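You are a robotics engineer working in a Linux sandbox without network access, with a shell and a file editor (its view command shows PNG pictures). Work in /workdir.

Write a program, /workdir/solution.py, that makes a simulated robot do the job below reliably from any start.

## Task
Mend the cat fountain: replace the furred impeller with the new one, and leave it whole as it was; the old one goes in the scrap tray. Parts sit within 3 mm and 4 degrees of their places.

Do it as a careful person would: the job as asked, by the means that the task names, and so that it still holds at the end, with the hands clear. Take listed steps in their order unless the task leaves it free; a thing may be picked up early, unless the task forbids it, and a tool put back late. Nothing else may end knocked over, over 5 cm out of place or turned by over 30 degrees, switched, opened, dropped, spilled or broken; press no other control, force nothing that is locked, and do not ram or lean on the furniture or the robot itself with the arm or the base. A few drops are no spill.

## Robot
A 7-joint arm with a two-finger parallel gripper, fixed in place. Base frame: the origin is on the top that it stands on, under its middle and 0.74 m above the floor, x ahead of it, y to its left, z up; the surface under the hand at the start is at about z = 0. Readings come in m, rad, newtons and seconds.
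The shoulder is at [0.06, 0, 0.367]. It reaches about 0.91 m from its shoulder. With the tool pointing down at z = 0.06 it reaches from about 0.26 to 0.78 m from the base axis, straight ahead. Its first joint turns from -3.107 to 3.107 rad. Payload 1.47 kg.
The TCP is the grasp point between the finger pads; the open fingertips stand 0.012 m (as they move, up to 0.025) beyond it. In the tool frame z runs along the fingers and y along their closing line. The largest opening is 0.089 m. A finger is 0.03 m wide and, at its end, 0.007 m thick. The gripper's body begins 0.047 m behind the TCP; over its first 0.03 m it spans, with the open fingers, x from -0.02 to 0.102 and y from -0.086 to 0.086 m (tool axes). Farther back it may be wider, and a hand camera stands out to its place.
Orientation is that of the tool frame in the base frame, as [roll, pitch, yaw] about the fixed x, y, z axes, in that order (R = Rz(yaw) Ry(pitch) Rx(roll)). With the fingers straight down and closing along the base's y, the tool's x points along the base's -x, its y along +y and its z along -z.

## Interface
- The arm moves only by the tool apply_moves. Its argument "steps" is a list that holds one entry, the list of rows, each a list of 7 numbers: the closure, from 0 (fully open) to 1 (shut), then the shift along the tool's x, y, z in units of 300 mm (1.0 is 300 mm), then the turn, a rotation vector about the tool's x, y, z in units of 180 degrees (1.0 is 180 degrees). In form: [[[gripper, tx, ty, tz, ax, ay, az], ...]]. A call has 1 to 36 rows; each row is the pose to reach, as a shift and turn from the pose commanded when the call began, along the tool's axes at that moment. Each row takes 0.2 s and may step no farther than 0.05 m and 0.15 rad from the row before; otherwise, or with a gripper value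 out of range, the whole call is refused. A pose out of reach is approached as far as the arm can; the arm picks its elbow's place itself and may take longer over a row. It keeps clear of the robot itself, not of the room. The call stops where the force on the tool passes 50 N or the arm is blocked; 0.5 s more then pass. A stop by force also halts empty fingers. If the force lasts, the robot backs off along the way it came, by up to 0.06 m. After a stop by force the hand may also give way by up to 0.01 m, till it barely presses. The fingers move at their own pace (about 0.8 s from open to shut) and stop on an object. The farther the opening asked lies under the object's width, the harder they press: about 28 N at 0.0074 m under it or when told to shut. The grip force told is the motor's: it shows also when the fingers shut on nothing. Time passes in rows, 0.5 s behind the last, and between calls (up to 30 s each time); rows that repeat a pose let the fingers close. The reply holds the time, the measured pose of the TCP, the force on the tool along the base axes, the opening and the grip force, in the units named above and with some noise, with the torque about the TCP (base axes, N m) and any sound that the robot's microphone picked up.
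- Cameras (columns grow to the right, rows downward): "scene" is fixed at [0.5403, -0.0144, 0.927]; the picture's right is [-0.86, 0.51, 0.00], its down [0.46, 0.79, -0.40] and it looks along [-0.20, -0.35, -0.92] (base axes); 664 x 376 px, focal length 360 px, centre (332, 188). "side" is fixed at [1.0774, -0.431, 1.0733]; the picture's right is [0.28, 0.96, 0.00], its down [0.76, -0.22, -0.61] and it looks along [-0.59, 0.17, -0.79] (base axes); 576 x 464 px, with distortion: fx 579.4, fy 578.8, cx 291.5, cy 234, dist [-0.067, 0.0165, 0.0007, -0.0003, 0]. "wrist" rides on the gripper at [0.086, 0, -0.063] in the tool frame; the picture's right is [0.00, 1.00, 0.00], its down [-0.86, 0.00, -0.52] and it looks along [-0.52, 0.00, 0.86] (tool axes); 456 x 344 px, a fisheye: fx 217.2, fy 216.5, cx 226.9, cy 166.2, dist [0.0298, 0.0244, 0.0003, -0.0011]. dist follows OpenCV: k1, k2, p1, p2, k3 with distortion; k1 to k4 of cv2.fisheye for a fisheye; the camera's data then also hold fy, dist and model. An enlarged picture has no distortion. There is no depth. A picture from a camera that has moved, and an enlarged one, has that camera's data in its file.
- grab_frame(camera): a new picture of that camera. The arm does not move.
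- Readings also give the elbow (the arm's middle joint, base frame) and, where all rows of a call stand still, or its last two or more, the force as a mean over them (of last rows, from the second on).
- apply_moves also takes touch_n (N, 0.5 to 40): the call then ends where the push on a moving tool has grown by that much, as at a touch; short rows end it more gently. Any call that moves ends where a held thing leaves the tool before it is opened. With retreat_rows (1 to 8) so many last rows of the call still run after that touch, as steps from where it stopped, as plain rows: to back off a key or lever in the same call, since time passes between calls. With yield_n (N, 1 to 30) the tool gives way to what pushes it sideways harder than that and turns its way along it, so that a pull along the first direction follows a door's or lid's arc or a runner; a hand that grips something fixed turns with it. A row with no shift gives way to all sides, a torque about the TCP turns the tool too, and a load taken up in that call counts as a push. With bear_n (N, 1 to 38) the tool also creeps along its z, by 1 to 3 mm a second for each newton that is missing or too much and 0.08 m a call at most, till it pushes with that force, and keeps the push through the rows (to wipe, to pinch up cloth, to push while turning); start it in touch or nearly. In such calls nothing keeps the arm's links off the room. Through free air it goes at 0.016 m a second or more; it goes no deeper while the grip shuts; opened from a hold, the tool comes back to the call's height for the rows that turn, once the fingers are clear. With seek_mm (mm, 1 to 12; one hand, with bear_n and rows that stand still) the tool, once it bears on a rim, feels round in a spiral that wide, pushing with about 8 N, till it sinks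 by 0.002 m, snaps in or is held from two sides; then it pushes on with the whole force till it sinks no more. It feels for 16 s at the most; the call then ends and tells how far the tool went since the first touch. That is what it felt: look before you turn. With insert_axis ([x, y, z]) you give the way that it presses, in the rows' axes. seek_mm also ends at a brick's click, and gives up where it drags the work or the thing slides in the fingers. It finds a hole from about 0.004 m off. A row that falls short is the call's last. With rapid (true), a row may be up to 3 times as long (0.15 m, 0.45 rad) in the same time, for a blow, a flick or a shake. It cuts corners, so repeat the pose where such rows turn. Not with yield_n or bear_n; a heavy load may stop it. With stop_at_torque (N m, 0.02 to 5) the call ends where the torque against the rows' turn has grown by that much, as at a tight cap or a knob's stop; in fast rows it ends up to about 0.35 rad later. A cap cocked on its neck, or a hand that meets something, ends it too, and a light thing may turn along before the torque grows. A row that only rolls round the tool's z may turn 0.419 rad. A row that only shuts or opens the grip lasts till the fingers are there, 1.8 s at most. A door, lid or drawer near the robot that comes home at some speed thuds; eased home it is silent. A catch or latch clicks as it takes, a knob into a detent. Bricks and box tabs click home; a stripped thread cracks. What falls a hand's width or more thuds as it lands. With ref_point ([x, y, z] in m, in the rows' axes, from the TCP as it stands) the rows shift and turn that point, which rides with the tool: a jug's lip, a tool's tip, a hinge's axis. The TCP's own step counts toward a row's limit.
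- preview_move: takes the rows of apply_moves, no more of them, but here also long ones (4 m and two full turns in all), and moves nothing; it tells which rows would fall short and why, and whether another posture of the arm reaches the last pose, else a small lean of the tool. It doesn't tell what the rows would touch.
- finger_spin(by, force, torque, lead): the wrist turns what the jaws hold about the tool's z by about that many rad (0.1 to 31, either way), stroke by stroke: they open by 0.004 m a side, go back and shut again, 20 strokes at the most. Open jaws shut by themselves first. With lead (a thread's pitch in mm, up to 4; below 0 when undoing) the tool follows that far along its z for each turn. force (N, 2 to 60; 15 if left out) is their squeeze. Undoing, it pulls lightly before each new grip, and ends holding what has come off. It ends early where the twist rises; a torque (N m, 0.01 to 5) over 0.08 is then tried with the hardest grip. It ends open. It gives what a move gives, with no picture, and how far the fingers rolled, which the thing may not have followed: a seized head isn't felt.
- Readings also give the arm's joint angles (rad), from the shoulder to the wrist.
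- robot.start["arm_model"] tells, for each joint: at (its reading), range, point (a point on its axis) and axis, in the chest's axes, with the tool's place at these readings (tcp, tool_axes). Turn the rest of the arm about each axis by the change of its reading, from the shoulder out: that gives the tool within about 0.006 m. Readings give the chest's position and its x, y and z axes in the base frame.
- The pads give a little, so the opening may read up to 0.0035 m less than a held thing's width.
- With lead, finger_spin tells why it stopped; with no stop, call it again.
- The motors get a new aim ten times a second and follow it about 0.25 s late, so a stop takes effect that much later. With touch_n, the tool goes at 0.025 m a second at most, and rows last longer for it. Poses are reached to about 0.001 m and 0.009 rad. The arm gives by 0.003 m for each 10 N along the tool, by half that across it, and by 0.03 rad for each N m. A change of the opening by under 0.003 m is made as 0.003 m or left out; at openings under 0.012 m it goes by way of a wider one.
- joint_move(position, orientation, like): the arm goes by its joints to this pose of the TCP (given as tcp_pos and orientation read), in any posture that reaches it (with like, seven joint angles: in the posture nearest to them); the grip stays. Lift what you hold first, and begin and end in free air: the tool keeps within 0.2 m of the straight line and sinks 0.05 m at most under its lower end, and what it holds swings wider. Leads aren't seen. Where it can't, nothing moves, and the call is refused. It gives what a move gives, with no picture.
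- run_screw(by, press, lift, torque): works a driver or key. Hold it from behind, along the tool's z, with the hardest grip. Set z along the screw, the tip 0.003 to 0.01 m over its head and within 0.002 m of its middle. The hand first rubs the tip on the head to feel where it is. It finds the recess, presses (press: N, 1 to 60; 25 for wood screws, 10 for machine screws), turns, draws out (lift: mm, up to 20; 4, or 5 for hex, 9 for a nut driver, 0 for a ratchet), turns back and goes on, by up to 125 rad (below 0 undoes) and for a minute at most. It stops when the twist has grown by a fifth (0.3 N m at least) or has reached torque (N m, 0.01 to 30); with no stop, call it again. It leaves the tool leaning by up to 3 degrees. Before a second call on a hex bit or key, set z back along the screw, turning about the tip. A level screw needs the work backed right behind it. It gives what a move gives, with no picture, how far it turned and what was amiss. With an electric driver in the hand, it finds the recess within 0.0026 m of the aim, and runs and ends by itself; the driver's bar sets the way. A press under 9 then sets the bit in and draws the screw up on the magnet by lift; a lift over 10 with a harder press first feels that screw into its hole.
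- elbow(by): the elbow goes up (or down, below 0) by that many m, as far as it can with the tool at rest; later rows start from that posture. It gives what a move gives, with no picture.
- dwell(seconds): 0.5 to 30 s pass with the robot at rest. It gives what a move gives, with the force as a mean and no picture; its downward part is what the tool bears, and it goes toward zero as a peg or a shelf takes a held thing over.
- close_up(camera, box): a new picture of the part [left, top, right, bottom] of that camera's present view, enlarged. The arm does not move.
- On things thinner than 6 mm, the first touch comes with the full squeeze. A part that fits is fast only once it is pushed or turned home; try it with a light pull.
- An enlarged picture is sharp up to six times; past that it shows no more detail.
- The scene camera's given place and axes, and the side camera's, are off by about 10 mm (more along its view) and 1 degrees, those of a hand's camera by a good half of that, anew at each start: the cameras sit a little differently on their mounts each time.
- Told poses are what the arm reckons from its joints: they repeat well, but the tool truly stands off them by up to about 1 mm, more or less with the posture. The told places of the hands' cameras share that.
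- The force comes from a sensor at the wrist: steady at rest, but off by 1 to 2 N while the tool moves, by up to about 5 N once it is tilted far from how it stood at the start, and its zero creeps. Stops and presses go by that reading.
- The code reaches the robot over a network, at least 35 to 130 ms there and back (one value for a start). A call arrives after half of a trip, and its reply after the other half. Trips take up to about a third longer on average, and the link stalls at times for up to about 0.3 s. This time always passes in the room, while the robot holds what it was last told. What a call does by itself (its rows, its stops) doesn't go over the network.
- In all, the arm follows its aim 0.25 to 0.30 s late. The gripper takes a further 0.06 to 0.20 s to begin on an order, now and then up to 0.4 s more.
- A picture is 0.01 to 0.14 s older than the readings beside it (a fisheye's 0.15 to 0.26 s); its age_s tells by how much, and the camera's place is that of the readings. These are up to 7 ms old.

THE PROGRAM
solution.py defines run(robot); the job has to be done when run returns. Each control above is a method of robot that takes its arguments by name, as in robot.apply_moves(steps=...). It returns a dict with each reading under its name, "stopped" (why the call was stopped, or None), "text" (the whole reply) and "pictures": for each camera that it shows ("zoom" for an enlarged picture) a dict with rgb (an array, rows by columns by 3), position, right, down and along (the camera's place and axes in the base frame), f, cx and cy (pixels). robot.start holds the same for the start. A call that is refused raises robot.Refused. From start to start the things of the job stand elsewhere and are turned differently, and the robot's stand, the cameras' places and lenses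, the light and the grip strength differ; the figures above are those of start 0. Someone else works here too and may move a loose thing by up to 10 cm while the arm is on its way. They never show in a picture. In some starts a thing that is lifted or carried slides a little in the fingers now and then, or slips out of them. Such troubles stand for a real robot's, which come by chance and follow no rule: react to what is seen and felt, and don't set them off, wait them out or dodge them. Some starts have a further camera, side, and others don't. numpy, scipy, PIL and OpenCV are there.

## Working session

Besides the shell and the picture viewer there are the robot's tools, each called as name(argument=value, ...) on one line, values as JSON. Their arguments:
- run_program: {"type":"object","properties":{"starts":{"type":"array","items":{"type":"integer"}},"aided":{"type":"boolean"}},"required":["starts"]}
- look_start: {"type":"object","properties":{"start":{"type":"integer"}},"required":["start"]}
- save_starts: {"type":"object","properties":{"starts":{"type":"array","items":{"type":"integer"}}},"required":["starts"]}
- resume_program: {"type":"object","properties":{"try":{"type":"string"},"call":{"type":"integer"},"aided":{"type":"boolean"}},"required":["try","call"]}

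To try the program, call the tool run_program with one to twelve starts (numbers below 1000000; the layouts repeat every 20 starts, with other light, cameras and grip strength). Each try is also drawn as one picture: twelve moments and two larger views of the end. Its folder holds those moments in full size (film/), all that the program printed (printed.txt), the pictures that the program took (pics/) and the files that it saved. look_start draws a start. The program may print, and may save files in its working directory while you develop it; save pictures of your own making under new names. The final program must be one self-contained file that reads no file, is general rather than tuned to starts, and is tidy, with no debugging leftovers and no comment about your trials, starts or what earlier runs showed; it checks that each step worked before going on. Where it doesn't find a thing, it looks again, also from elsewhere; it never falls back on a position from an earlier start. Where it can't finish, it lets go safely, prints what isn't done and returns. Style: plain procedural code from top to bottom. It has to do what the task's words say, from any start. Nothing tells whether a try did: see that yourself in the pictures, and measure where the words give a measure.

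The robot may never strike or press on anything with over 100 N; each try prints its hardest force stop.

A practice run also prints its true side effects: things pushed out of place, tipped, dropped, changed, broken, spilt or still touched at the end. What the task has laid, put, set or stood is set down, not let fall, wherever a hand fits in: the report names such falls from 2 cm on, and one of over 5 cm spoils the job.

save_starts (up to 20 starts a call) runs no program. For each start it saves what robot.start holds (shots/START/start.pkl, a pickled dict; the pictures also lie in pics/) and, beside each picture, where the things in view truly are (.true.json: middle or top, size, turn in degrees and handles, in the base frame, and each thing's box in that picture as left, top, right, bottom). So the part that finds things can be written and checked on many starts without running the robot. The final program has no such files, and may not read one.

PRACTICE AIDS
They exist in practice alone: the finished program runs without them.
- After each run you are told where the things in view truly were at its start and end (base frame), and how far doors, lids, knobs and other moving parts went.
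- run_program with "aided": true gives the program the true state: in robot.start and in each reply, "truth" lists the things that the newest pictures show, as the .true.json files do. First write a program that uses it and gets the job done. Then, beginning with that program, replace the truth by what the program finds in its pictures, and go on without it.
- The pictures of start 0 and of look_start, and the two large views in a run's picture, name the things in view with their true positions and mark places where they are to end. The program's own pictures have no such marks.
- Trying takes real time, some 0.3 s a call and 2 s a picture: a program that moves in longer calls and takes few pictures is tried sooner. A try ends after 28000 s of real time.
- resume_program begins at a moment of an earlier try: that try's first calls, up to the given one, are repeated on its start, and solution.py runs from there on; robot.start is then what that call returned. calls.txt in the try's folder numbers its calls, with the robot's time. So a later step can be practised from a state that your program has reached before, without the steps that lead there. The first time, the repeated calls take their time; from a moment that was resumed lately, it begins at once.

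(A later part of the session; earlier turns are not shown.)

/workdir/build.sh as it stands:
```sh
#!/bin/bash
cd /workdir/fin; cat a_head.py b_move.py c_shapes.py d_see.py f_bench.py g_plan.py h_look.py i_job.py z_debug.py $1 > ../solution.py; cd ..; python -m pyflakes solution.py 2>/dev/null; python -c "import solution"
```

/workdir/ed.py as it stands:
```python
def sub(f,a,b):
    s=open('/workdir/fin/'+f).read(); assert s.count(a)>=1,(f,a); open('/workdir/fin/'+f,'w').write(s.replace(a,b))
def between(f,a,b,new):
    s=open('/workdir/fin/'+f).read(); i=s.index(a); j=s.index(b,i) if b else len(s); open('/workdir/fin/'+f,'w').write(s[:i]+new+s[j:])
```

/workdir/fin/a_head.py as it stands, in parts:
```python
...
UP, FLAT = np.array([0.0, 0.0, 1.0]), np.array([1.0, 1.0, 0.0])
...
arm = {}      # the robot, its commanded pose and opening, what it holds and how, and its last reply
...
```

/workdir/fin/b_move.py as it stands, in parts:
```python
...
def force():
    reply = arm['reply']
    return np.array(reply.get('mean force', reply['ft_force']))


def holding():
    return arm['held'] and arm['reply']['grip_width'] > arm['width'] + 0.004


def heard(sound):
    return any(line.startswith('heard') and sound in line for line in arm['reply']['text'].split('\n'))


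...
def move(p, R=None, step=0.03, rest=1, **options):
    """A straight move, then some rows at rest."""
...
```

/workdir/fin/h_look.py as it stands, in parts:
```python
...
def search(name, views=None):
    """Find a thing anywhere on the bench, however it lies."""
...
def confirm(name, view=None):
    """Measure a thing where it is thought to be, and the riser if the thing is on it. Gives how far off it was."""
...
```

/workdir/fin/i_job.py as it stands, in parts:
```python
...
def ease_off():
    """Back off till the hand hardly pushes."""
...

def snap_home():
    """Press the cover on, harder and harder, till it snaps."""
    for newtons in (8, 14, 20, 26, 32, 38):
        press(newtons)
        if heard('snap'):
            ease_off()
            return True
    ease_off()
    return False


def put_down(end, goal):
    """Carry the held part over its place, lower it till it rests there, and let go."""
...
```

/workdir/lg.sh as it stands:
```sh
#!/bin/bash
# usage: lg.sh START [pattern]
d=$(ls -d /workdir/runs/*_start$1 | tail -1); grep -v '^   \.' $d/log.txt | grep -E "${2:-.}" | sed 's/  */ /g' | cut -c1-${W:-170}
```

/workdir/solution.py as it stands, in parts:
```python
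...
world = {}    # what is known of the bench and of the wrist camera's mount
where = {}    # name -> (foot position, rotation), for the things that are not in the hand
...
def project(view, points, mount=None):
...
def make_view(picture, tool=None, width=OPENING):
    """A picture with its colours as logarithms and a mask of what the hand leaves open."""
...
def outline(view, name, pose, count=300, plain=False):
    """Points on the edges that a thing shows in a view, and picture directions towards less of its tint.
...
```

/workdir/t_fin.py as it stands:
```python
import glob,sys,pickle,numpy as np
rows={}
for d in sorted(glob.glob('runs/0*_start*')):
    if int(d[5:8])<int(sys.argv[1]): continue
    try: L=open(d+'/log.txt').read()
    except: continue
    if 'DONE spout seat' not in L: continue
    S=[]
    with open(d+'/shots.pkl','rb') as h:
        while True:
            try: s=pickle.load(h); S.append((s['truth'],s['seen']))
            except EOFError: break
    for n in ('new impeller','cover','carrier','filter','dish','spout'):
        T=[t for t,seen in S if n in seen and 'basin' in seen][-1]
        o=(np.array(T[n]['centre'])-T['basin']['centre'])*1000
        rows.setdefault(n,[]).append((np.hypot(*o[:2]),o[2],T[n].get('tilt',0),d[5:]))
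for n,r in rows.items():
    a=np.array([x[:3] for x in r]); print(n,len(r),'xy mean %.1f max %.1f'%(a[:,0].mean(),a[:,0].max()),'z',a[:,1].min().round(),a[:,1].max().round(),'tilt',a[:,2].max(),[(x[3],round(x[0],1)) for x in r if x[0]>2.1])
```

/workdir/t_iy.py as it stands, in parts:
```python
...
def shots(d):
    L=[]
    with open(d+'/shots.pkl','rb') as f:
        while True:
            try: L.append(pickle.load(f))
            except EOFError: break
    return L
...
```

```bash
cd /workdir && for d in runs/03[4-7]_* runs/041_*; do [ -f $d/log.txt ] || continue; echo "$d $(grep -h 'in hand' $d/log.txt | sed 's/.*slid \[//; s/\].*//' | awk '{printf "%5.1f", $2}')  | pump $(grep -h 'confirm pump' $d/log.txt | sed 's/.*sup//; s/yaw.*//' | tail -1)"; done | cut -c6-200
```

```text
034_start126  -0.3 -0.2 -0.5 -0.3 -0.1 -0.4 -0.3 -0.1 -0.6 -0.8 -0.6 -0.1  | pump  0.72 moved [-3.3  2.3  0. ] ERR [-2.4 3.1 0.0] 
034_start135  -0.4  0.0 -0.1 -0.2  0.4  0.2 -0.2  0.2  0.2  0.1  0.4  0.1  | pump  0.78 moved [ 1.2 -0.1 -0. ] ERR [1.7 -0.1 -0.0] 
034_start151  -0.6 -0.4 -0.5 -0.8  0.1 -0.9 -1.0 -1.1 -1.2 -1.0 -0.9 -1.1  | pump  0.92 moved [ 1.3 -0.6 -0. ] ERR [1.6 -0.2 -0.0] 
034_start154   0.4  0.8  0.9  1.0  0.0  0.9  1.1  0.3  0.4  0.7  0.5  0.9  | pump  0.97 moved [-0.9 -2.3 -0. ] ERR [-1.6 -3.0 -0.0] 
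034_start157  -0.5  0.6 -0.4  0.0  0.6  1.1  0.9  0.3  0.5  0.6  0.4  0.2  | pump  0.88 moved [ 0.5  0.7 -0. ] ERR [-0.5 -0.9 -0.0] 
034_start160  -0.9 -0.7 -0.5 -0.9 -0.6 -0.4 -0.6 -0.2 -0.9 -0.6 -0.7 -0.5  | pump  0.78 moved [ 0.4 -0.7  0. ] ERR [-0.7 0.7 0.0] 
034_start187  -1.0 -1.2 -1.0 -1.4 -1.0 -0.7 -0.2 -1.0 -0.6 -1.0 -1.0 -1.0 -1.3  | pump  0.88 moved [-0.  -0.2  0. ] ERR [-0.3 0.2 0.0] 
034_start196   0.1 -0.7 -0.6 -0.9 -0.4  0.5 -0.5 -0.3 -1.3 -1.1 -0.7 -0.7  | pump  0.90 moved [ 0.8 -0.4 -0. ] ERR [-0.5 0.6 -0.0] 
034_start199  -0.9 -0.5 -1.4 -1.4 -1.0 -0.7 -1.0 -0.9 -1.7 -1.3 -1.4  0.7  | pump  0.72 moved [0.2 0.3 0. ] ERR [-1.1 1.3 0.0] 
034_start307   0.3 -0.1  0.1 -0.1  0.1  0.3  1.0  0.3 -0.4  0.1  0.1 -0.2  | pump  0.73 moved [-1.4 -3.2 -0. ] ERR [-2.3 -4.6 -0.0] 
035_start307   0.4  0.0  0.1  0.1  0.4  0.3  1.1  0.3  0.1  0.2  0.1  0.1  0.2  | pump  0.75 moved [-1.1 -2.4  0. ] ERR [-2.2 -5.0 0.0] 
035_start312  -0.3  0.1  0.4  0.3  0.0  0.7  0.7  0.3  0.3 -0.0  0.2  0.0  | pump  0.79 moved [-0.   0.1  0. ] ERR [-0.9 0.2 0.0] 
035_start313  -0.3 -0.4 -0.8 -0.6 -0.1  0.9 -0.4  0.1 -0.1 -0.3 -0.1 -0.1  | pump  0.91 moved [-3.2  0.1  0. ] ERR [-3.5 1.0 0.0] 
035_start314  -0.6 -0.5 -0.4 -0.5 -0.4  0.3 -0.3 -0.5 -0.5 -0.5 -0.3 -0.5  | pump  0.91 moved [-0.1  0.1 -0. ] ERR [0.1 -1.0 -0.0] 
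035_start315   0.5  0.0 -0.1 -0.2 -0.3  0.0 -0.3 -0.3 -0.2 -0.6 -0.2 -0.4  | pump  0.81 moved [ 0.7 -0.   0. ] ERR [-1.1 0.6 0.0] 
035_start316  -0.1 -0.2 -0.2 -0.5 -0.4  0.3 -0.4 -0.2 -0.4  0.1 -0.3 -0.8  | pump  0.71 moved [-0.4  0.5  0. ] ERR [0.1 1.0 0.0] 
035_start317   1.3 -0.0  0.8 -0.0  0.3 -0.2 -0.2  0.3  0.5  0.2  0.4  0.3  | pump  0.81 moved [-0.4  1.   0. ] ERR [-1.4 0.9 0.0] 
035_start318  -0.6 -0.6 -1.0 -0.8 -0.6 -0.5 -0.2 -0.5 -0.9 -1.0 -0.8 -0.5 -1.3  | pump  0.91 moved [ 0.5  0.1 -0. ] ERR [0.3 0.8 -0.0] 
035_start319   0.1  0.1 -0.1 -0.4 -0.5 -1.4 -0.1 -0.4 -0.1 -0.7 -0.3 -0.7  | pump  0.84 moved [ 1.   0.7 -0. ] ERR [0.0 -1.1 -0.0] 
035_start320   0.4 -0.2 -0.3  0.0  0.5  0.3  0.3  0.0 -0.1 -0.4  0.0 -0.2  | pump  0.76 moved [ 0.4 -0.1  0. ] ERR [0.3 -0.0 0.0] 
035_start322  -0.5 -0.7 -0.9 -1.1 -0.2 -0.8 -0.7 -0.6 -0.5 -0.5 -0.5 -0.7  | pump  0.77 moved [ 0.4 -0.6  0. ] ERR [-0.1 0.6 0.0] 
035_start323   1.0  0.1  0.6  0.6  0.6  0.5  1.3  0.5  0.3  0.1  0.8  0.7  | pump  0.74 moved [0.8 0.1 0. ] ERR [0.2 -1.3 0.0] 
037_start324   1.6  1.3  0.4  0.0  0.1 -0.5  0.7  0.9  0.1  0.2  0.4 -0.0 -0.3  | pump  0.91 moved [-0.4  0.4 -0. ] ERR [-0.3 0.9 -0.0] 
037_start325  -0.2 -0.3 -0.6 -0.3 -0.4 -0.7 -0.0  0.2 -0.5 -0.7 -0.3 -0.1 -0.7  | pump  0.91 moved [ 1.  -0.3 -0. ] ERR [0.9 -0.2 -0.0] 
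037_start326  -0.2 -0.3 -0.5 -0.5 -0.4 -0.5 -0.4 -0.4  0.0 -0.6 -0.8 -0.4 -1.0  | pump  0.73 moved [-0.   0.5  0. ] ERR [0.5 -0.1 0.0] 
037_start327   0.2  0.3 -0.2 -0.2 -0.2  0.2  1.0 -0.2  0.0  0.1 -0.2  0.1 -0.1  | pump  0.81 moved [-1.8 -3.   0. ] ERR [-2.6 -2.9 0.0] 
037_start328   0.6  1.3  0.6  1.1  1.0  1.2  1.0  1.0  0.6  1.6  0.8  1.0  0.5  | pump  0.85 moved [ 0.7 -0.9 -0. ] ERR [-0.2 0.5 -0.0] 
037_start329   1.2  1.0  0.7  1.3  1.0  0.1  0.3  1.1  1.1  0.8  0.8  1.0  1.2  | pump  0.64 moved [-0.6 -0.8  0. ] ERR [-1.2 -0.6 0.0] 
037_start330   0.3  0.5  0.2  0.5  0.1  0.4  0.1  0.4  0.6  0.2  0.2 -0.2  0.3  | pump  0.90 moved [0.7 0.5 0. ] ERR [0.3 0.4 0.0] 
037_start331  -0.9 -0.6 -0.8 -0.7 -0.5 -0.6 -1.0 -0.9 -0.7 -0.7 -0.9 -0.5 -1.0  | pump  0.81 moved [ 0.4  0.  -0. ] ERR [0.8 -0.3 -0.0] 
037_start334  -0.1  0.1  0.3 -0.3 -0.4  0.7  0.2  0.1 -0.4 -0.2 -0.5 -0.2 -0.2  | pump  0.95 moved [-0.7  0.4 -0. ] ERR [-1.3 -0.4 -0.0] 
037_start337   0.4 -0.6  0.3 -0.6 -0.3 -0.9 -0.7 -0.7  0.2 -0.3 -0.2 -0.5 -0.1 -0.6  | pump  0.92 moved [-0.  -0.5 -0. ] ERR [-0.8 0.2 -0.0] 
041_start360   1.1  1.0  0.9  0.6  0.7  1.0  0.9  0.4  0.8  0.7  0.9  0.8  1.0  | pump  0.83 moved [-0.5  0.3  0. ] ERR [-1.3 -0.1 0.0] 
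041_start363   0.0  0.6 -0.3  0.2  0.5  0.3 -0.3  0.2 -0.1  0.1 -0.2 -0.3 -0.3  | pump  0.78 moved [ 0.9 -0.3  0. ] ERR [-1.0 0.8 0.0] 
041_start366  -0.9 -0.6 -0.3 -0.6 -0.5 -0.8 -0.8 -0.5 -0.9 -0.7 -0.8 -0.5 -0.8  | pump  0.80 moved [-0.1  0.7 -0. ] ERR [0.3 0.8 -0.0] 
041_start370   0.9  0.6  0.4  0.3  0.8 -0.2  0.6  0.6  0.4  1.0  0.9  0.8  0.6  | pump  0.82 moved [0.1 0.  0. ] ERR [-1.2 -1.0 0.0] 
041_start374  -1.2  0.4  1.0  0.2 -0.3  1.1  0.2  0.0 -0.2  0.2 -0.1  0.2  0.5  | pump  0.95 moved [-0.9  0.6 -0. ] ERR [0.1 -1.2 -0.0] 
041_start379  -0.3 -0.4  0.3  0.3  0.8  1.3  0.5  0.2  0.0 -0.0  0.2  0.2 -0.2  | pump  0.77 moved [-0.6 -0.3  0. ] ERR [1.0 0.0 0.0] 
```

```bash
cd /workdir && cat > t_pump.py <<'EOF'
import glob,sys,pickle,re,numpy as np,cv2,importlib
import solution as S
def load(d):
    out=[]
    with open(d+'/shots.pkl','rb') as h:
        while True:
            try: out.append(pickle.load(h))
            except EOFError: break
    return out
def cases(lo=28):
    for d in sorted(glob.glob('runs/0*_start*')):
        if int(d[5:8])<lo: continue
        try: L=[l for l in open(d+'/log.txt').read().split('\n') if not l.startswith('   .')]; sh=load(d)
        except: continue
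        for i,l in enumerate(L):
            m=re.match(r'\[[\d.]+ #(\d+)\] confirm pump',l)
            if m and 'in hand cover' in L[i-1]: yield d,sh[int(m[1])],l
def setup(s):
    S.where.clear(); S.where.update(s['where']); S.world['mount']=s['mount'].copy()
    pic=dict(s['pic']); pic['rgb']=cv2.imdecode(pic['rgb'],1)
    return S.make_view(pic,s['tool'],s['w'])
if __name__=='__main__':
    C=list(cases(34)); pickle.dump(C,open('pump_cases.pkl','wb'))
    ims=[]
    for d,s,l in C:
        if d[5:] not in ('034_start126','035_start307','035_start313','037_start327','034_start154','037_start330'): continue
        v=setup(s); im=np.ascontiguousarray(v['rgb'][...,::-1]); im=(255*(im/255.)**0.6).astype(np.uint8)
        T=np.array(s['truth']['basin']['centre'])*[1,1,0]
        loc,n,_=S.outline(v,'pump',(T,np.eye(3)))
        for p in S.project(v,T+loc)[::3]: cv2.circle(im,tuple(np.round(p).astype(int)),1,(0,0,255),-1)
        cv2.putText(im,d[5:],(5,15),0,0.5,(0,255,255)); ims.append(cv2.resize(im,(480,480)))
    cv2.imwrite('v1.png',np.vstack([np.hstack(ims[:3]),np.hstack(ims[3:6])]))
EOF
python t_pump.py
```

```text
(no output)
```

View /workdir/v1.png

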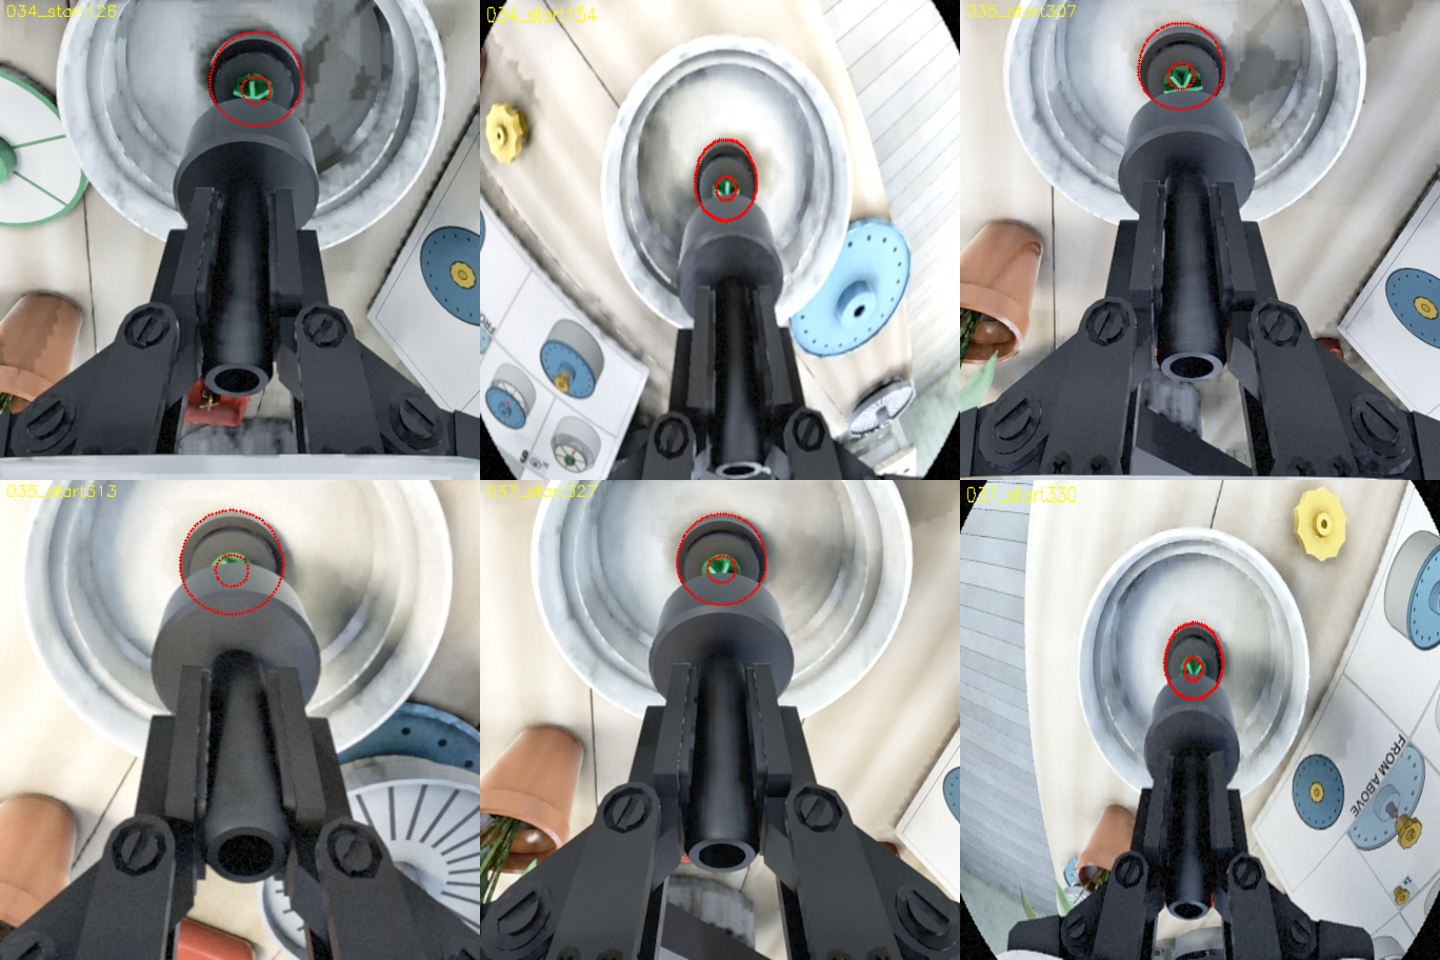

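```bash
cd /workdir && cat > t_pump2.py <<'EOF'
import glob,re,numpy as np
R={}
for d in sorted(glob.glob('runs/0*_start*')):
    if int(d[5:8])<28: continue
    try: L=[l for l in open(d+'/log.txt').read().split('\n') if not l.startswith('   .')]
    except: continue
    for i,l in enumerate(L):
        m=re.match(r'\[[\d.]+ #(\d+)\] confirm (.*?) sup ([\d.]+) moved \[(.*?)\] ERR \[(.*?)\]',l)
        h=re.search(r'in hand (.*?) sup.*ERR \[(.*?)\]',L[i-1])
        if m and h:
            mv=np.array(m[4].split(),float)[:2]; e=np.array(m[5].split(),float)[:2]
            R.setdefault((h[1],m[2]),[]).append([*mv,*e,*np.array(h[2].split(),float)[:2]])
for k,r in R.items():
    a=np.array(r); print(k,len(a))
    for w in (0,0.25,0.5,0.75,1):
        e=a[:,2:4]-(1-w)*a[:,:2]
        n=np.hypot(*e.T); n2=np.hypot(*(e-a[:,4:6]).T)
        print('   share %.2f abs rms %.2f max %.1f | rel. to held rms %.2f p90 %.1f max %.1f'%(w,np.sqrt((n**2).mean()),n.max(),np.sqrt((n2**2).mean()),np.percentile(n2,90),n2.max()))
EOF
python t_pump2.py; grep -n "def put_down" -A42 fin/i_job.py
```

```text
('old impeller', 'tray') 83
   share 0.00 abs rms 2.04 max 5.1 | rel. to held rms 2.00 p90 3.0 max 3.8
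   share 0.25 abs rms 1.93 max 4.9 | rel. to held rms 1.66 p90 2.5 max 3.8
   share 0.50 abs rms 2.05 max 4.7 | rel. to held rms 1.57 p90 2.2 max 4.3
   share 0.75 abs rms 2.39 max 4.7 | rel. to held rms 1.78 p90 2.4 max 5.0
   share 1.00 abs rms 2.85 max 5.6 | rel. to held rms 2.19 p90 3.0 max 5.8
('new impeller', 'pump') 84
   share 0.00 abs rms 1.42 max 2.7 | rel. to held rms 1.20 p90 1.8 max 2.6
   share 0.25 abs rms 1.35 max 2.5 | rel. to held rms 1.14 p90 1.7 max 2.6
   share 0.50 abs rms 1.31 max 2.3 | rel. to held rms 1.12 p90 1.7 max 2.5
   share 0.75 abs rms 1.31 max 2.4 | rel. to held rms 1.13 p90 1.8 max 2.5
   share 1.00 abs rms 1.33 max 2.6 | rel. to held rms 1.18 p90 1.8 max 2.6
('cover', 'pump') 76
   share 0.00 abs rms 1.59 max 4.3 | rel. to held rms 1.21 p90 1.5 max 4.8
   share 0.25 abs rms 1.55 max 4.2 | rel. to held rms 1.12 p90 1.5 max 4.8
   share 0.50 abs rms 1.59 max 4.2 | rel. to held rms 1.14 p90 1.6 max 4.8
   share 0.75 abs rms 1.70 max 4.8 | rel. to held rms 1.27 p90 2.0 max 4.7
   share 1.00 abs rms 1.88 max 5.5 | rel. to held rms 1.48 p90 2.6 max 4.7
('spout', 'dish') 75
   share 0.00 abs rms 1.22 max 2.4 | rel. to held rms 0.99 p90 1.4 max 2.3
   share 0.25 abs rms 1.21 max 2.4 | rel. to held rms 0.99 p90 1.4 max 2.3
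   share 0.50 abs rms 1.21 max 2.5 | rel. to held rms 1.00 p90 1.4 max 2.3
   share 0.75 abs rms 1.21 max 2.5 | rel. to held rms 1.02 p90 1.5 max 2.3
   share 1.00 abs rms 1.23 max 2.5 | rel. to held rms 1.05 p90 1.6 max 2.3
174:def put_down(end, goal):
175-    """Carry the held part over its place, lower it till it rests there, and let go."""
176-    name = arm['held']
177-    base = {'bench': None, 'tray': 'tray', 'seat': 'pump' if name == 'cover' else seated[-1]}[goal]
178-    in_sight = base and name not in DISCS
179-    p, R = tool_for(end, arm['grasp'])
180-    travel(over(p + 0.012 * UP, R, end[0], carried(arm['width'])) + 0.01 * UP, R)
181-    for attempt in range(2):
182-        if not holding():
183-            break
184-        view = look(np.vstack([surroundings(name, held_pose()), surroundings(base, where[base]) if base else end[0]]))
185-        check_grasp(view)
186-        if in_sight:
187-            offset = end[0] - where[base][0]
188-            confirm(base, view)
189-            end = where[base][0] + offset, end[1]
190-        p, R = tool_for(end, arm['grasp'])
191-        hover = over(p + 0.012 * UP, R, end[0], carried(arm['width']))
192-        settle(hover, R)
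193-        idle = force()
194-        touched = lower(p)
195-        if touched and goal == 'seat':
196-            ease_in(p, R, idle, by_feel=attempt > 0)
197-        note('SET', name, goal, '%.4f' % height_over(p))  #DEBUG
198-        down = touched and height_over(p) < (0.004 if goal == 'seat' else 0.006 + 0.014 * attempt)
199-        if down and holding() and ((name, goal) != ('cover', 'seat') or snap_home()):
200-            let_go()
201-            where[name] = where[name][0] * FLAT + end[0][2] * UP, end[1]
202-            if goal == 'seat':
203-                seated.append(name)
204-            return
205-        move(hover, step=0.01, rest=2, touch_n=10)
206-    shun(end[0])
207-    raise Again(base or name)
208-
209-
210-def put_aside():
211-    """Set the held part down wherever there is room for it, upright unless it is held lying."""
212-    name, R = arm['held'], held_pose()[1]
213-    _, end = best_end(name, arm['grasp'], R if tilt(R) > 0.8 else np.eye(3), bench_spots(name))
214-    if end is None:
215-        raise Stuck(f'there is no room for the {name}')
216-    put_down(end, 'bench')
```

```bash
cd /workdir && sed -n '/^def press/,/^def put_down/p' fin/i_job.py >/dev/null; python - <<'EOF'
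from ed import *
between('i_job.py', "def snap_home():", "def put_down(", '''def snap_home(idle):
    """Press the cover on, harder and harder, till it snaps. idle is the force in free air.

    The arm gives outward under load, so the hand follows the sideways force, to keep the push straight.
    """
    start, snapped = arm['p'], False
    for _ in range(20):
        push = force() - idle
        if snapped or push[2] > 38 or not holding():
            break
        move(arm['p'] + 0.0004 * push * FLAT - 0.002 * UP, rest=2)
        snapped = heard('snap')
    move(start, step=0.005, rest=2)
    ease_off()
    return snapped


''')
sub('i_job.py', "or snap_home()):", "or snap_home(idle)):")
sub('i_job.py', '''            offset = end[0] - where[base][0]
            confirm(base, view)
            end = where[base][0] + offset, end[1]
''', '''            before = where[base][0]
            trust = 1.0 if confirm(base, view) > 0.006 else 0.4    # the held part hides much of what is under it
            end = end[0] + trust * (where[base][0] - before), end[1]
''')
EOF
./build.sh; sed -n '/^def press/,/^def put_aside/p' fin/i_job.py
```

```text
def press(newtons, **options):
    follow([(arm['p'], arm['R'])] * 5, bear_n=newtons, insert_axis=(-arm['R'][2]).tolist(), **options)
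    arm['p'], arm['R'] = measured()


def ease_off():
    """Back off till the hand hardly pushes."""
    for _ in range(8):
        push = force()
        if np.linalg.norm(push) < 2.5:
            break
        move(arm['p'] + push * [0.0001, 0.0001, 0.0003], rest=2)


def snap_home(idle):
    """Press the cover on, harder and harder, till it snaps. idle is the force in free air.

    The arm gives outward under load, so the hand follows the sideways force, to keep the push straight.
    """
    start, snapped = arm['p'], False
    for _ in range(20):
        push = force() - idle
        if snapped or push[2] > 38 or not holding():
            break
        move(arm['p'] + 0.0004 * push * FLAT - 0.002 * UP, rest=2)
        snapped = heard('snap')
    move(start, step=0.005, rest=2)
    ease_off()
    return snapped


def put_down(end, goal):
    """Carry the held part over its place, lower it till it rests there, and let go."""
    name = arm['held']
    base = {'bench': None, 'tray': 'tray', 'seat': 'pump' if name == 'cover' else seated[-1]}[goal]
    in_sight = base and name not in DISCS
    p, R = tool_for(end, arm['grasp'])
    travel(over(p + 0.012 * UP, R, end[0], carried(arm['width'])) + 0.01 * UP, R)
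    for attempt in range(2):
        if not holding():
            break
        view = look(np.vstack([surroundings(name, held_pose()), surroundings(base, where[base]) if base else end[0]]))
        check_grasp(view)
        if in_sight:
            before = where[base][0]
            trust = 1.0 if confirm(base, view) > 0.006 else 0.4    # the held part hides much of what is under it
            end = end[0] + trust * (where[base][0] - before), end[1]
        p, R = tool_for(end, arm['grasp'])
        hover = over(p + 0.012 * UP, R, end[0], carried(arm['width']))
        settle(hover, R)
        idle = force()
        touched = lower(p)
        if touched and goal == 'seat':
            ease_in(p, R, idle, by_feel=attempt > 0)
        note('SET', name, goal, '%.4f' % height_over(p))  #DEBUG
        down = touched and height_over(p) < (0.004 if goal == 'seat' else 0.006 + 0.014 * attempt)
        if down and holding() and ((name, goal) != ('cover', 'seat') or snap_home(idle)):
            let_go()
            where[name] = where[name][0] * FLAT + end[0][2] * UP, end[1]
            if goal == 'seat':
                seated.append(name)
            return
        move(hover, step=0.01, rest=2, touch_n=10)
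    shun(end[0])
    raise Again(base or name)


def put_aside():
```

run_program(starts=[381,383,386,387,389,390], aided=true)

```text
start 381: the program ran to its end; ended at 457 s after 315 calls; force stops 0; side effects: none; picture: runs/043_start381/film.png
truly, at the start (base frame, m): fountain basin middle [0.462, -0.353, 0.036], turned 130.0 degrees; new impeller middle [0.581, -0.535, 0.014], turned 120.0 degrees; drinking dish middle [0.462, -0.353, 0.079], turned 130.0 degrees; flower spout middle [0.462, -0.353, 0.108], turned 130.0 degrees; scrap tray inside top [0.191, -0.219, 0.004], turned -45.0 degrees; jade cutting middle [0.375, -0.149, 0.094], turned -27.0 degrees; scrap tray middle [0.191, -0.219, 0.011], turned 135.0 degrees; cat fountain leaflet middle [0.187, -0.553, 0.133], turned 133.0 degrees
truly, at the end (base frame, m): fountain basin middle [0.461, -0.354, 0.036], turned 130.0 degrees; new impeller middle [0.461, -0.354, 0.028], turned -171.0 degrees; drinking dish middle [0.462, -0.354, 0.079], turned 130.0 degrees; flower spout middle [0.462, -0.354, 0.108], turned 131.0 degrees; furred impeller middle [0.192, -0.219, 0.018], turned 45.0 degrees; scrap tray inside top [0.191, -0.219, 0.004], turned -45.0 degrees; jade cutting middle [0.375, -0.149, 0.094], turned -27.0 degrees
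t 457 {'PUSH': 1, 'search': 2}

start 383: the program ran to its end; ended at 502 s after 343 calls; force stops 0; side effects: none; picture: runs/043_start383/film.png
truly, at the start (base frame, m): fountain basin middle [0.485, -0.378, 0.036], turned -172.0 degrees; new impeller middle [0.58, -0.578, 0.014], turned -168.0 degrees; drinking dish middle [0.485, -0.378, 0.079], turned -172.0 degrees; flower spout middle [0.485, -0.378, 0.108], turned -172.0 degrees; scrap tray inside top [0.191, -0.148, 0.004], turned -45.0 degrees; cat fountain leaflet middle [0.206, -0.455, 0.133], turned 137.0 degrees
truly, at the end (base frame, m): fountain basin middle [0.485, -0.378, 0.036], turned -172.0 degrees; new impeller middle [0.485, -0.377, 0.028], turned -173.0 degrees; drinking dish middle [0.486, -0.378, 0.079], turned -173.0 degrees; flower spout middle [0.486, -0.378, 0.108], turned -173.0 degrees; furred impeller middle [0.191, -0.147, 0.018], turned -163.0 degrees; scrap tray inside top [0.191, -0.148, 0.004], turned -45.0 degrees; cat fountain leaflet middle [0.206, -0.455, 0.133], turned 137.0 degrees
t 502 {'AGAIN': 1, 'PUSH': 3, 'search': 4}

start 386: the program ran to its end; ended at 497 s after 333 calls; force stops 0; side effects: none; picture: runs/043_start386/film.png
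truly, at the start (base frame, m): fountain basin middle [0.443, -0.317, 0.036], turned 147.0 degrees; new impeller middle [0.613, -0.142, 0.014], turned 110.0 degrees; drinking dish middle [0.443, -0.317, 0.079], turned 147.0 degrees; flower spout middle [0.443, -0.317, 0.108], turned 147.0 degrees; scrap tray inside top [0.191, -0.078, 0.004], turned -45.0 degrees; jade cutting middle [0.375, -0.007, 0.094], turned -27.0 degrees; scrap tray middle [0.191, -0.078, 0.011], turned 135.0 degrees
truly, at the end (base frame, m): fountain basin middle [0.443, -0.316, 0.036], turned 147.0 degrees; new impeller middle [0.443, -0.316, 0.028], turned 146.0 degrees; drinking dish middle [0.443, -0.316, 0.079], turned 147.0 degrees; flower spout middle [0.444, -0.317, 0.108], turned 148.0 degrees; furred impeller middle [0.199, -0.085, 0.018], turned 135.0 degrees; scrap tray inside top [0.191, -0.078, 0.004], turned -45.0 degrees; cat fountain leaflet middle [0.267, -0.481, 0.133], turned 133.0 degrees
t 497 {'PUSH': 3, 'PECK': 1, 'search': 2}

start 387: the program ran to its end; ended at 518 s after 349 calls; force stops 0; side effects: none; picture: runs/043_start387/film.png
truly, at the start (base frame, m): fountain basin middle [0.363, 0.381, 0.036], turned -146.0 degrees; new impeller middle [0.414, 0.701, 0.014], turned -163.0 degrees; drinking dish middle [0.363, 0.381, 0.079], turned -146.0 degrees; flower spout middle [0.363, 0.381, 0.108], turned -146.0 degrees; scrap tray inside top [0.184, 0.156, 0.004], turned 45.0 degrees; cat fountain leaflet middle [0.541, 0.111, 0.133], turned -133.0 degrees; scrap tray middle [0.184, 0.156, 0.011], turned -135.0 degrees; cedar ring middle [0.297, -0.014, 0.008], turned -46.0 degrees
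truly, at the end (base frame, m): fountain basin middle [0.362, 0.381, 0.036], turned -146.0 degrees; new impeller middle [0.362, 0.381, 0.028], turned -86.0 degrees; drinking dish middle [0.362, 0.381, 0.079], turned -146.0 degrees; flower spout middle [0.363, 0.382, 0.108], turned -146.0 degrees; furred impeller middle [0.201, 0.173, 0.018], turned -135.0 degrees; scrap tray inside top [0.184, 0.156, 0.004], turned 45.0 degrees; jade cutting middle [0.114, 0.339, 0.094], turned 62.0 degrees
t 518 {'PUSH': 2, 'search': 2}

start 389: the program ran to its end; ended at 532 s after 359 calls; force stops 0; side effects: none; picture: runs/043_start389/film.png
truly, at the start (base frame, m): fountain basin middle [0.363, -0.611, 0.036], turned 154.0 degrees; new impeller middle [0.377, -0.339, 0.014], turned -35.0 degrees; drinking dish middle [0.363, -0.611, 0.079], turned 154.0 degrees; flower spout middle [0.363, -0.611, 0.108], turned 154.0 degrees; scrap tray inside top [0.085, -0.325, 0.004], turned -45.0 degrees; cedar ring middle [-0.085, -0.438, 0.008], turned -136.0 degrees; scrap tray middle [0.085, -0.325, 0.011], turned 135.0 degrees; cat fountain leaflet middle [0.113, -0.711, 0.133], turned 140.0 degrees; jade cutting middle [0.269, -0.255, 0.094], turned -27.0 degrees
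truly, at the end (base frame, m): fountain basin middle [0.363, -0.611, 0.036], turned 154.0 degrees; new impeller middle [0.362, -0.611, 0.028], turned -145.0 degrees; drinking dish middle [0.364, -0.611, 0.079], turned 154.0 degrees; flower spout middle [0.363, -0.612, 0.108], turned 155.0 degrees; furred impeller middle [0.086, -0.325, 0.018], turned 106.0 degrees; scrap tray inside top [0.085, -0.325, 0.004], turned -45.0 degrees; jade cutting middle [0.269, -0.255, 0.094], turned -27.0 degrees; cat fountain leaflet middle [0.113, -0.711, 0.133], turned 140.0 degrees
t 532 {'AGAIN': 1, 'PUSH': 1, 'left the tool': 1, 'search': 3}

start 390: the program ran to its end; ended at 609 s after 325 calls; force stops 0; side effects: none; picture: runs/043_start390/film.png
truly, at the start (base frame, m): fountain basin middle [0.588, -0.251, 0.036], turned 114.0 degrees; new impeller middle [0.691, -0.357, 0.014], turned -129.0 degrees; drinking dish middle [0.588, -0.251, 0.079], turned 114.0 degrees; flower spout middle [0.588, -0.251, 0.108], turned 114.0 degrees; scrap tray inside top [0.297, -0.113, 0.004], turned -45.0 degrees; jade cutting middle [0.481, -0.043, 0.094], turned -27.0 degrees; scrap tray middle [0.297, -0.113, 0.011], turned 135.0 degrees
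truly, at the end (base frame, m): fountain basin middle [0.588, -0.25, 0.036], turned 114.0 degrees; drinking dish middle [0.588, -0.25, 0.079], turned 114.0 degrees; flower spout middle [0.588, -0.25, 0.108], turned 117.0 degrees; furred impeller middle [0.297, -0.113, 0.018], turned 106.0 degrees; scrap tray inside top [0.297, -0.113, 0.004], turned -45.0 degrees; cat fountain leaflet middle [0.439, -0.454, 0.133], turned 132.0 degrees; jade cutting middle [0.481, -0.043, 0.094], turned -27.0 degrees
t 609 {'AGAIN': 1, 'PUSH': 1, 'search': 3}
```

```bash
cd /workdir && for s in 383 389 390; do echo == $s; W=150 ./lg.sh $s | grep -B5 -A7 AGAIN | grep -v travel; done; echo; W=150 ./lg.sh 390 'DONE'; sed -n '/SET cover seat/,/DONE cover seat/p' runs/043_start390/log.txt | sed 's/  */ /g; s/q \[[^]]*\]//' | cut -c1-150; python t_fin.py 43; for d in runs/043_*; do sed -n '/SET cover seat/,/DONE cover seat/p' $d/log.txt | grep snap | sed 's/  */ /g; s/q \[[^]]*\]//'; done
```

```text
== 383
[269.9 #41] confirm new impeller sup 0.99 moved [-0.7 0.1 -0. ] ERR [-1.0 0.9 -0.5] yaw 1 tilt 0/0
[274.0 #42] confirm new impeller sup 0.92 moved [ 0.1 0.1 -0. ] ERR [-0.9 1.0 -0.5] yaw 1 tilt 0/0
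[281.1 #43] in hand new impeller sup 0.83 slid [-0. -0.1 0.3] [-1.8 -1.3 6.6] ERR [-1.5 -0.1 -0.6] yaw 1 tilt 1/1
[281.1 #43] confirm pump sup 0.41 moved [ 2.1 -1.9 -0. ] ERR [-0.0 0.0 -0.0] yaw 0 tilt 1/0
[281.1 #43] AGAIN new impeller seat pump
[287.6 #44] in hand new impeller sup 0.85 slid [-0.3 0.3 -1.3] [-0.8 0.9 -0.2] ERR [-1.1 1.5 0.5] yaw 1 tilt 1/2
[292.2 #44] SET new impeller bench 0.0009
== 389
[117.7 #20] confirm dish sup 1.00 moved [ 0.3 -0.6 -0.1] ERR [0.4 -0.2 -0.1] yaw 0 tilt 0/0
[117.7 #20] riser sup 0.98 [ 0.3 -0.2 0. ] ERR [0.7 -0.4 -0.5] yaw 0 tilt 0/0
[121.6 #21] confirm dish sup 0.96 moved [ 0.2 0.2 -0.2] ERR [0.6 -0.0 -0.2] yaw 0 tilt 0/0
[121.6 #21] riser sup 0.91 [ 0.4 -0.4 0. ] ERR [1.0 -0.4 -0.5] yaw 0 tilt 0/0
[124.6 #21] AGAIN dish bench dish
[136.9 #25] search dish [ 0.363 -0.611 0.03 ] best 0.96 ERR [0.4 -0.2 -0.8] yaw -0 tilt 0/0
[136.9 #25] plan dish bench cost 0.43 lean 0.00 [ 0.204 -0.471 0. ] tilt 0.0
== 390
[331.8 #39] confirm old impeller sup 0.94 moved [-0.1 0.3 -0. ] ERR [0.8 -0.4 -0.5] yaw -0 tilt 0/0
[331.8 #39] DONE old impeller tray ERR [0.8 -0.4 -0.5] yaw -0 tilt 0/0
[331.8 #39] plan new impeller seat cost 1.31 lean 0.10 [ 0.589 -0.25 0.014] tilt 0.0
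[348.4 #40] confirm new impeller sup 0.05 moved [ 1.6 -3.2 -0. ] ERR [-0.2 70.0 -0.5] yaw -15 tilt 0/0
[348.4 #40] AGAIN new impeller seat new impeller
[360.7 #44] search new impeller [ 0.69 -0.426 0.014] best 0.84 ERR [-0.9 1.8 1.5] yaw 0 tilt 0/0
[360.7 #44] plan new impeller seat cost 2.81 lean 0.30 [ 0.589 -0.25 0.014] tilt 0.0

[105.0 #18] DONE spout bench ERR [-0.4 0.9 -0.5] yaw 0 tilt 0/0
[144.4 #22] DONE dish bench ERR [1.0 0.6 0.0] yaw 0 tilt 0/0
[196.2 #26] DONE filter bench ERR [0.0 0.4 -0.1] yaw -0 tilt 0/0
[245.1 #30] DONE carrier bench ERR [-0.0 1.2 -0.0] yaw -0 tilt 0/0
[291.5 #34] DONE cover bench ERR [0.5 0.7 -0.5] yaw 0 tilt 0/0
[331.8 #39] DONE old impeller tray ERR [0.8 -0.4 -0.5] yaw -0 tilt 0/0
[394.8 #48] DONE new impeller seat ERR [1.1 0.3 -0.5] yaw 0 tilt 0/0
[433.2 #52] DONE cover seat ERR [1.3 0.0 -0.5] yaw 0 tilt 0/0
[481.1 #56] DONE carrier seat ERR [0.1 0.6 0.0] yaw -0 tilt 0/0
[531.1 #60] DONE filter seat ERR [0.8 1.1 0.0] yaw 0 tilt 0/0
[582.4 #64] DONE dish seat ERR [0.8 1.2 0.0] yaw 0 tilt 0/0
[605.8 #68] DONE spout seat ERR [0.5 0.6 -0.5] yaw -0 tilt 0/0
[417.0 #51] SET cover seat 0.0013
 . 418.2 [0.5887, -0.2496, 0.0855] F [-0.48, -0.19, 3.24] w 0.016 27.8  
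 . 419.4 [0.5886, -0.2495, 0.0854] F [-0.69, -0.22, 6.15] w 0.016 27.8  
 . 420.6 [0.5888, -0.2496, 0.0853] F [-2.03, 0.33, 9.35] w 0.016 27.5  
 . 421.8 [0.5886, -0.2495, 0.0852] F [-1.23, -0.04, 10.65] w 0.016 28.3  
 . 423.0 [0.5884, -0.2495, 0.0851] F [-1.42, 0.65, 13.46] w 0.016 28.1  
 . 424.2 [0.5886, -0.2494, 0.085] F [-2.13, 0.57, 16.28] w 0.016 27.8  
 . 425.4 [0.588, -0.2495, 0.0841] F [-2.13, 0.01, 17.49] w 0.016 28.3  heard: snap
 . 427.2 [0.5881, -0.2495, 0.0841] F [1.3, -1.47, -1.99] w 0.016 27.5  
 . 428.4 [0.5881, -0.2495, 0.0841] F [0.7, -1.31, -2.81] w 0.016 28.2  
 . 429.6 [0.5881, -0.2495, 0.0841] F [-0.72, -0.68, -0.69] w 0.016 28.8  
 . 430.8 [0.5883, -0.2495, 0.0841] F [0.13, -0.76, -0.16] w 0.0316 0.1  
 . 431.8 [0.5877, -0.2496, 0.1147] F [0.4, -1.0, -0.1] w 0.0316 0.0  
 . 433.2 [0.5889, -0.2495, 0.1453] F [0.45, -0.92, -0.24] w 0.0316 0.0  
[433.2 #52] confirm cover sup 0.78 moved [ 0.7 -0.2 0. ] ERR [1.2 0.1 -0.5] yaw 0 tilt 0/0
[433.2 #52] ASKEW cover 0.0 deg 0.0 mm
[433.2 #52] DONE cover seat ERR [1.3 0.0 -0.5] yaw 0 tilt 0/0
new impeller 6 xy mean 0.3 max 1.0 z -8.0 -8.0 tilt 0.0 []
cover 6 xy mean 0.0 max 0.0 z 28.0 28.0 tilt 0.0 []
carrier 6 xy mean 1.3 max 1.4 z 29.0 29.0 tilt 0.0 []
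filter 6 xy mean 1.2 max 1.4 z 28.0 28.0 tilt 0.0 []
dish 6 xy mean 0.5 max 1.0 z 43.0 43.0 tilt 0.0 []
spout 6 xy mean 1.0 max 1.4 z 72.0 72.0 tilt 0.0 []
 . 331.4 [0.4612, -0.3545, 0.0844] F [-1.75, 1.07, 12.07] w 0.0157 27.4  heard: snap
 . 375.6 [0.4847, -0.377, 0.0843] F [-1.64, 2.08, 13.55] w 0.016 28.3  heard: snap
 . 376.6 [0.4428, -0.3162, 0.0837] F [-2.75, 1.68, 16.73] w 0.016 27.9  heard: snap
 . 387.3 [0.3621, 0.3815, 0.0837] F [-0.71, -2.45, 14.31] w 0.016 27.6  heard: snap
 . 410.6 [0.3634, -0.6116, 0.0842] F [-0.48, 1.73, 15.04] w 0.0161 28.1  heard: snap
 . 425.4 [0.588, -0.2495, 0.0841] F [-2.13, 0.01, 17.49] w 0.016 28.3  heard: snap
```

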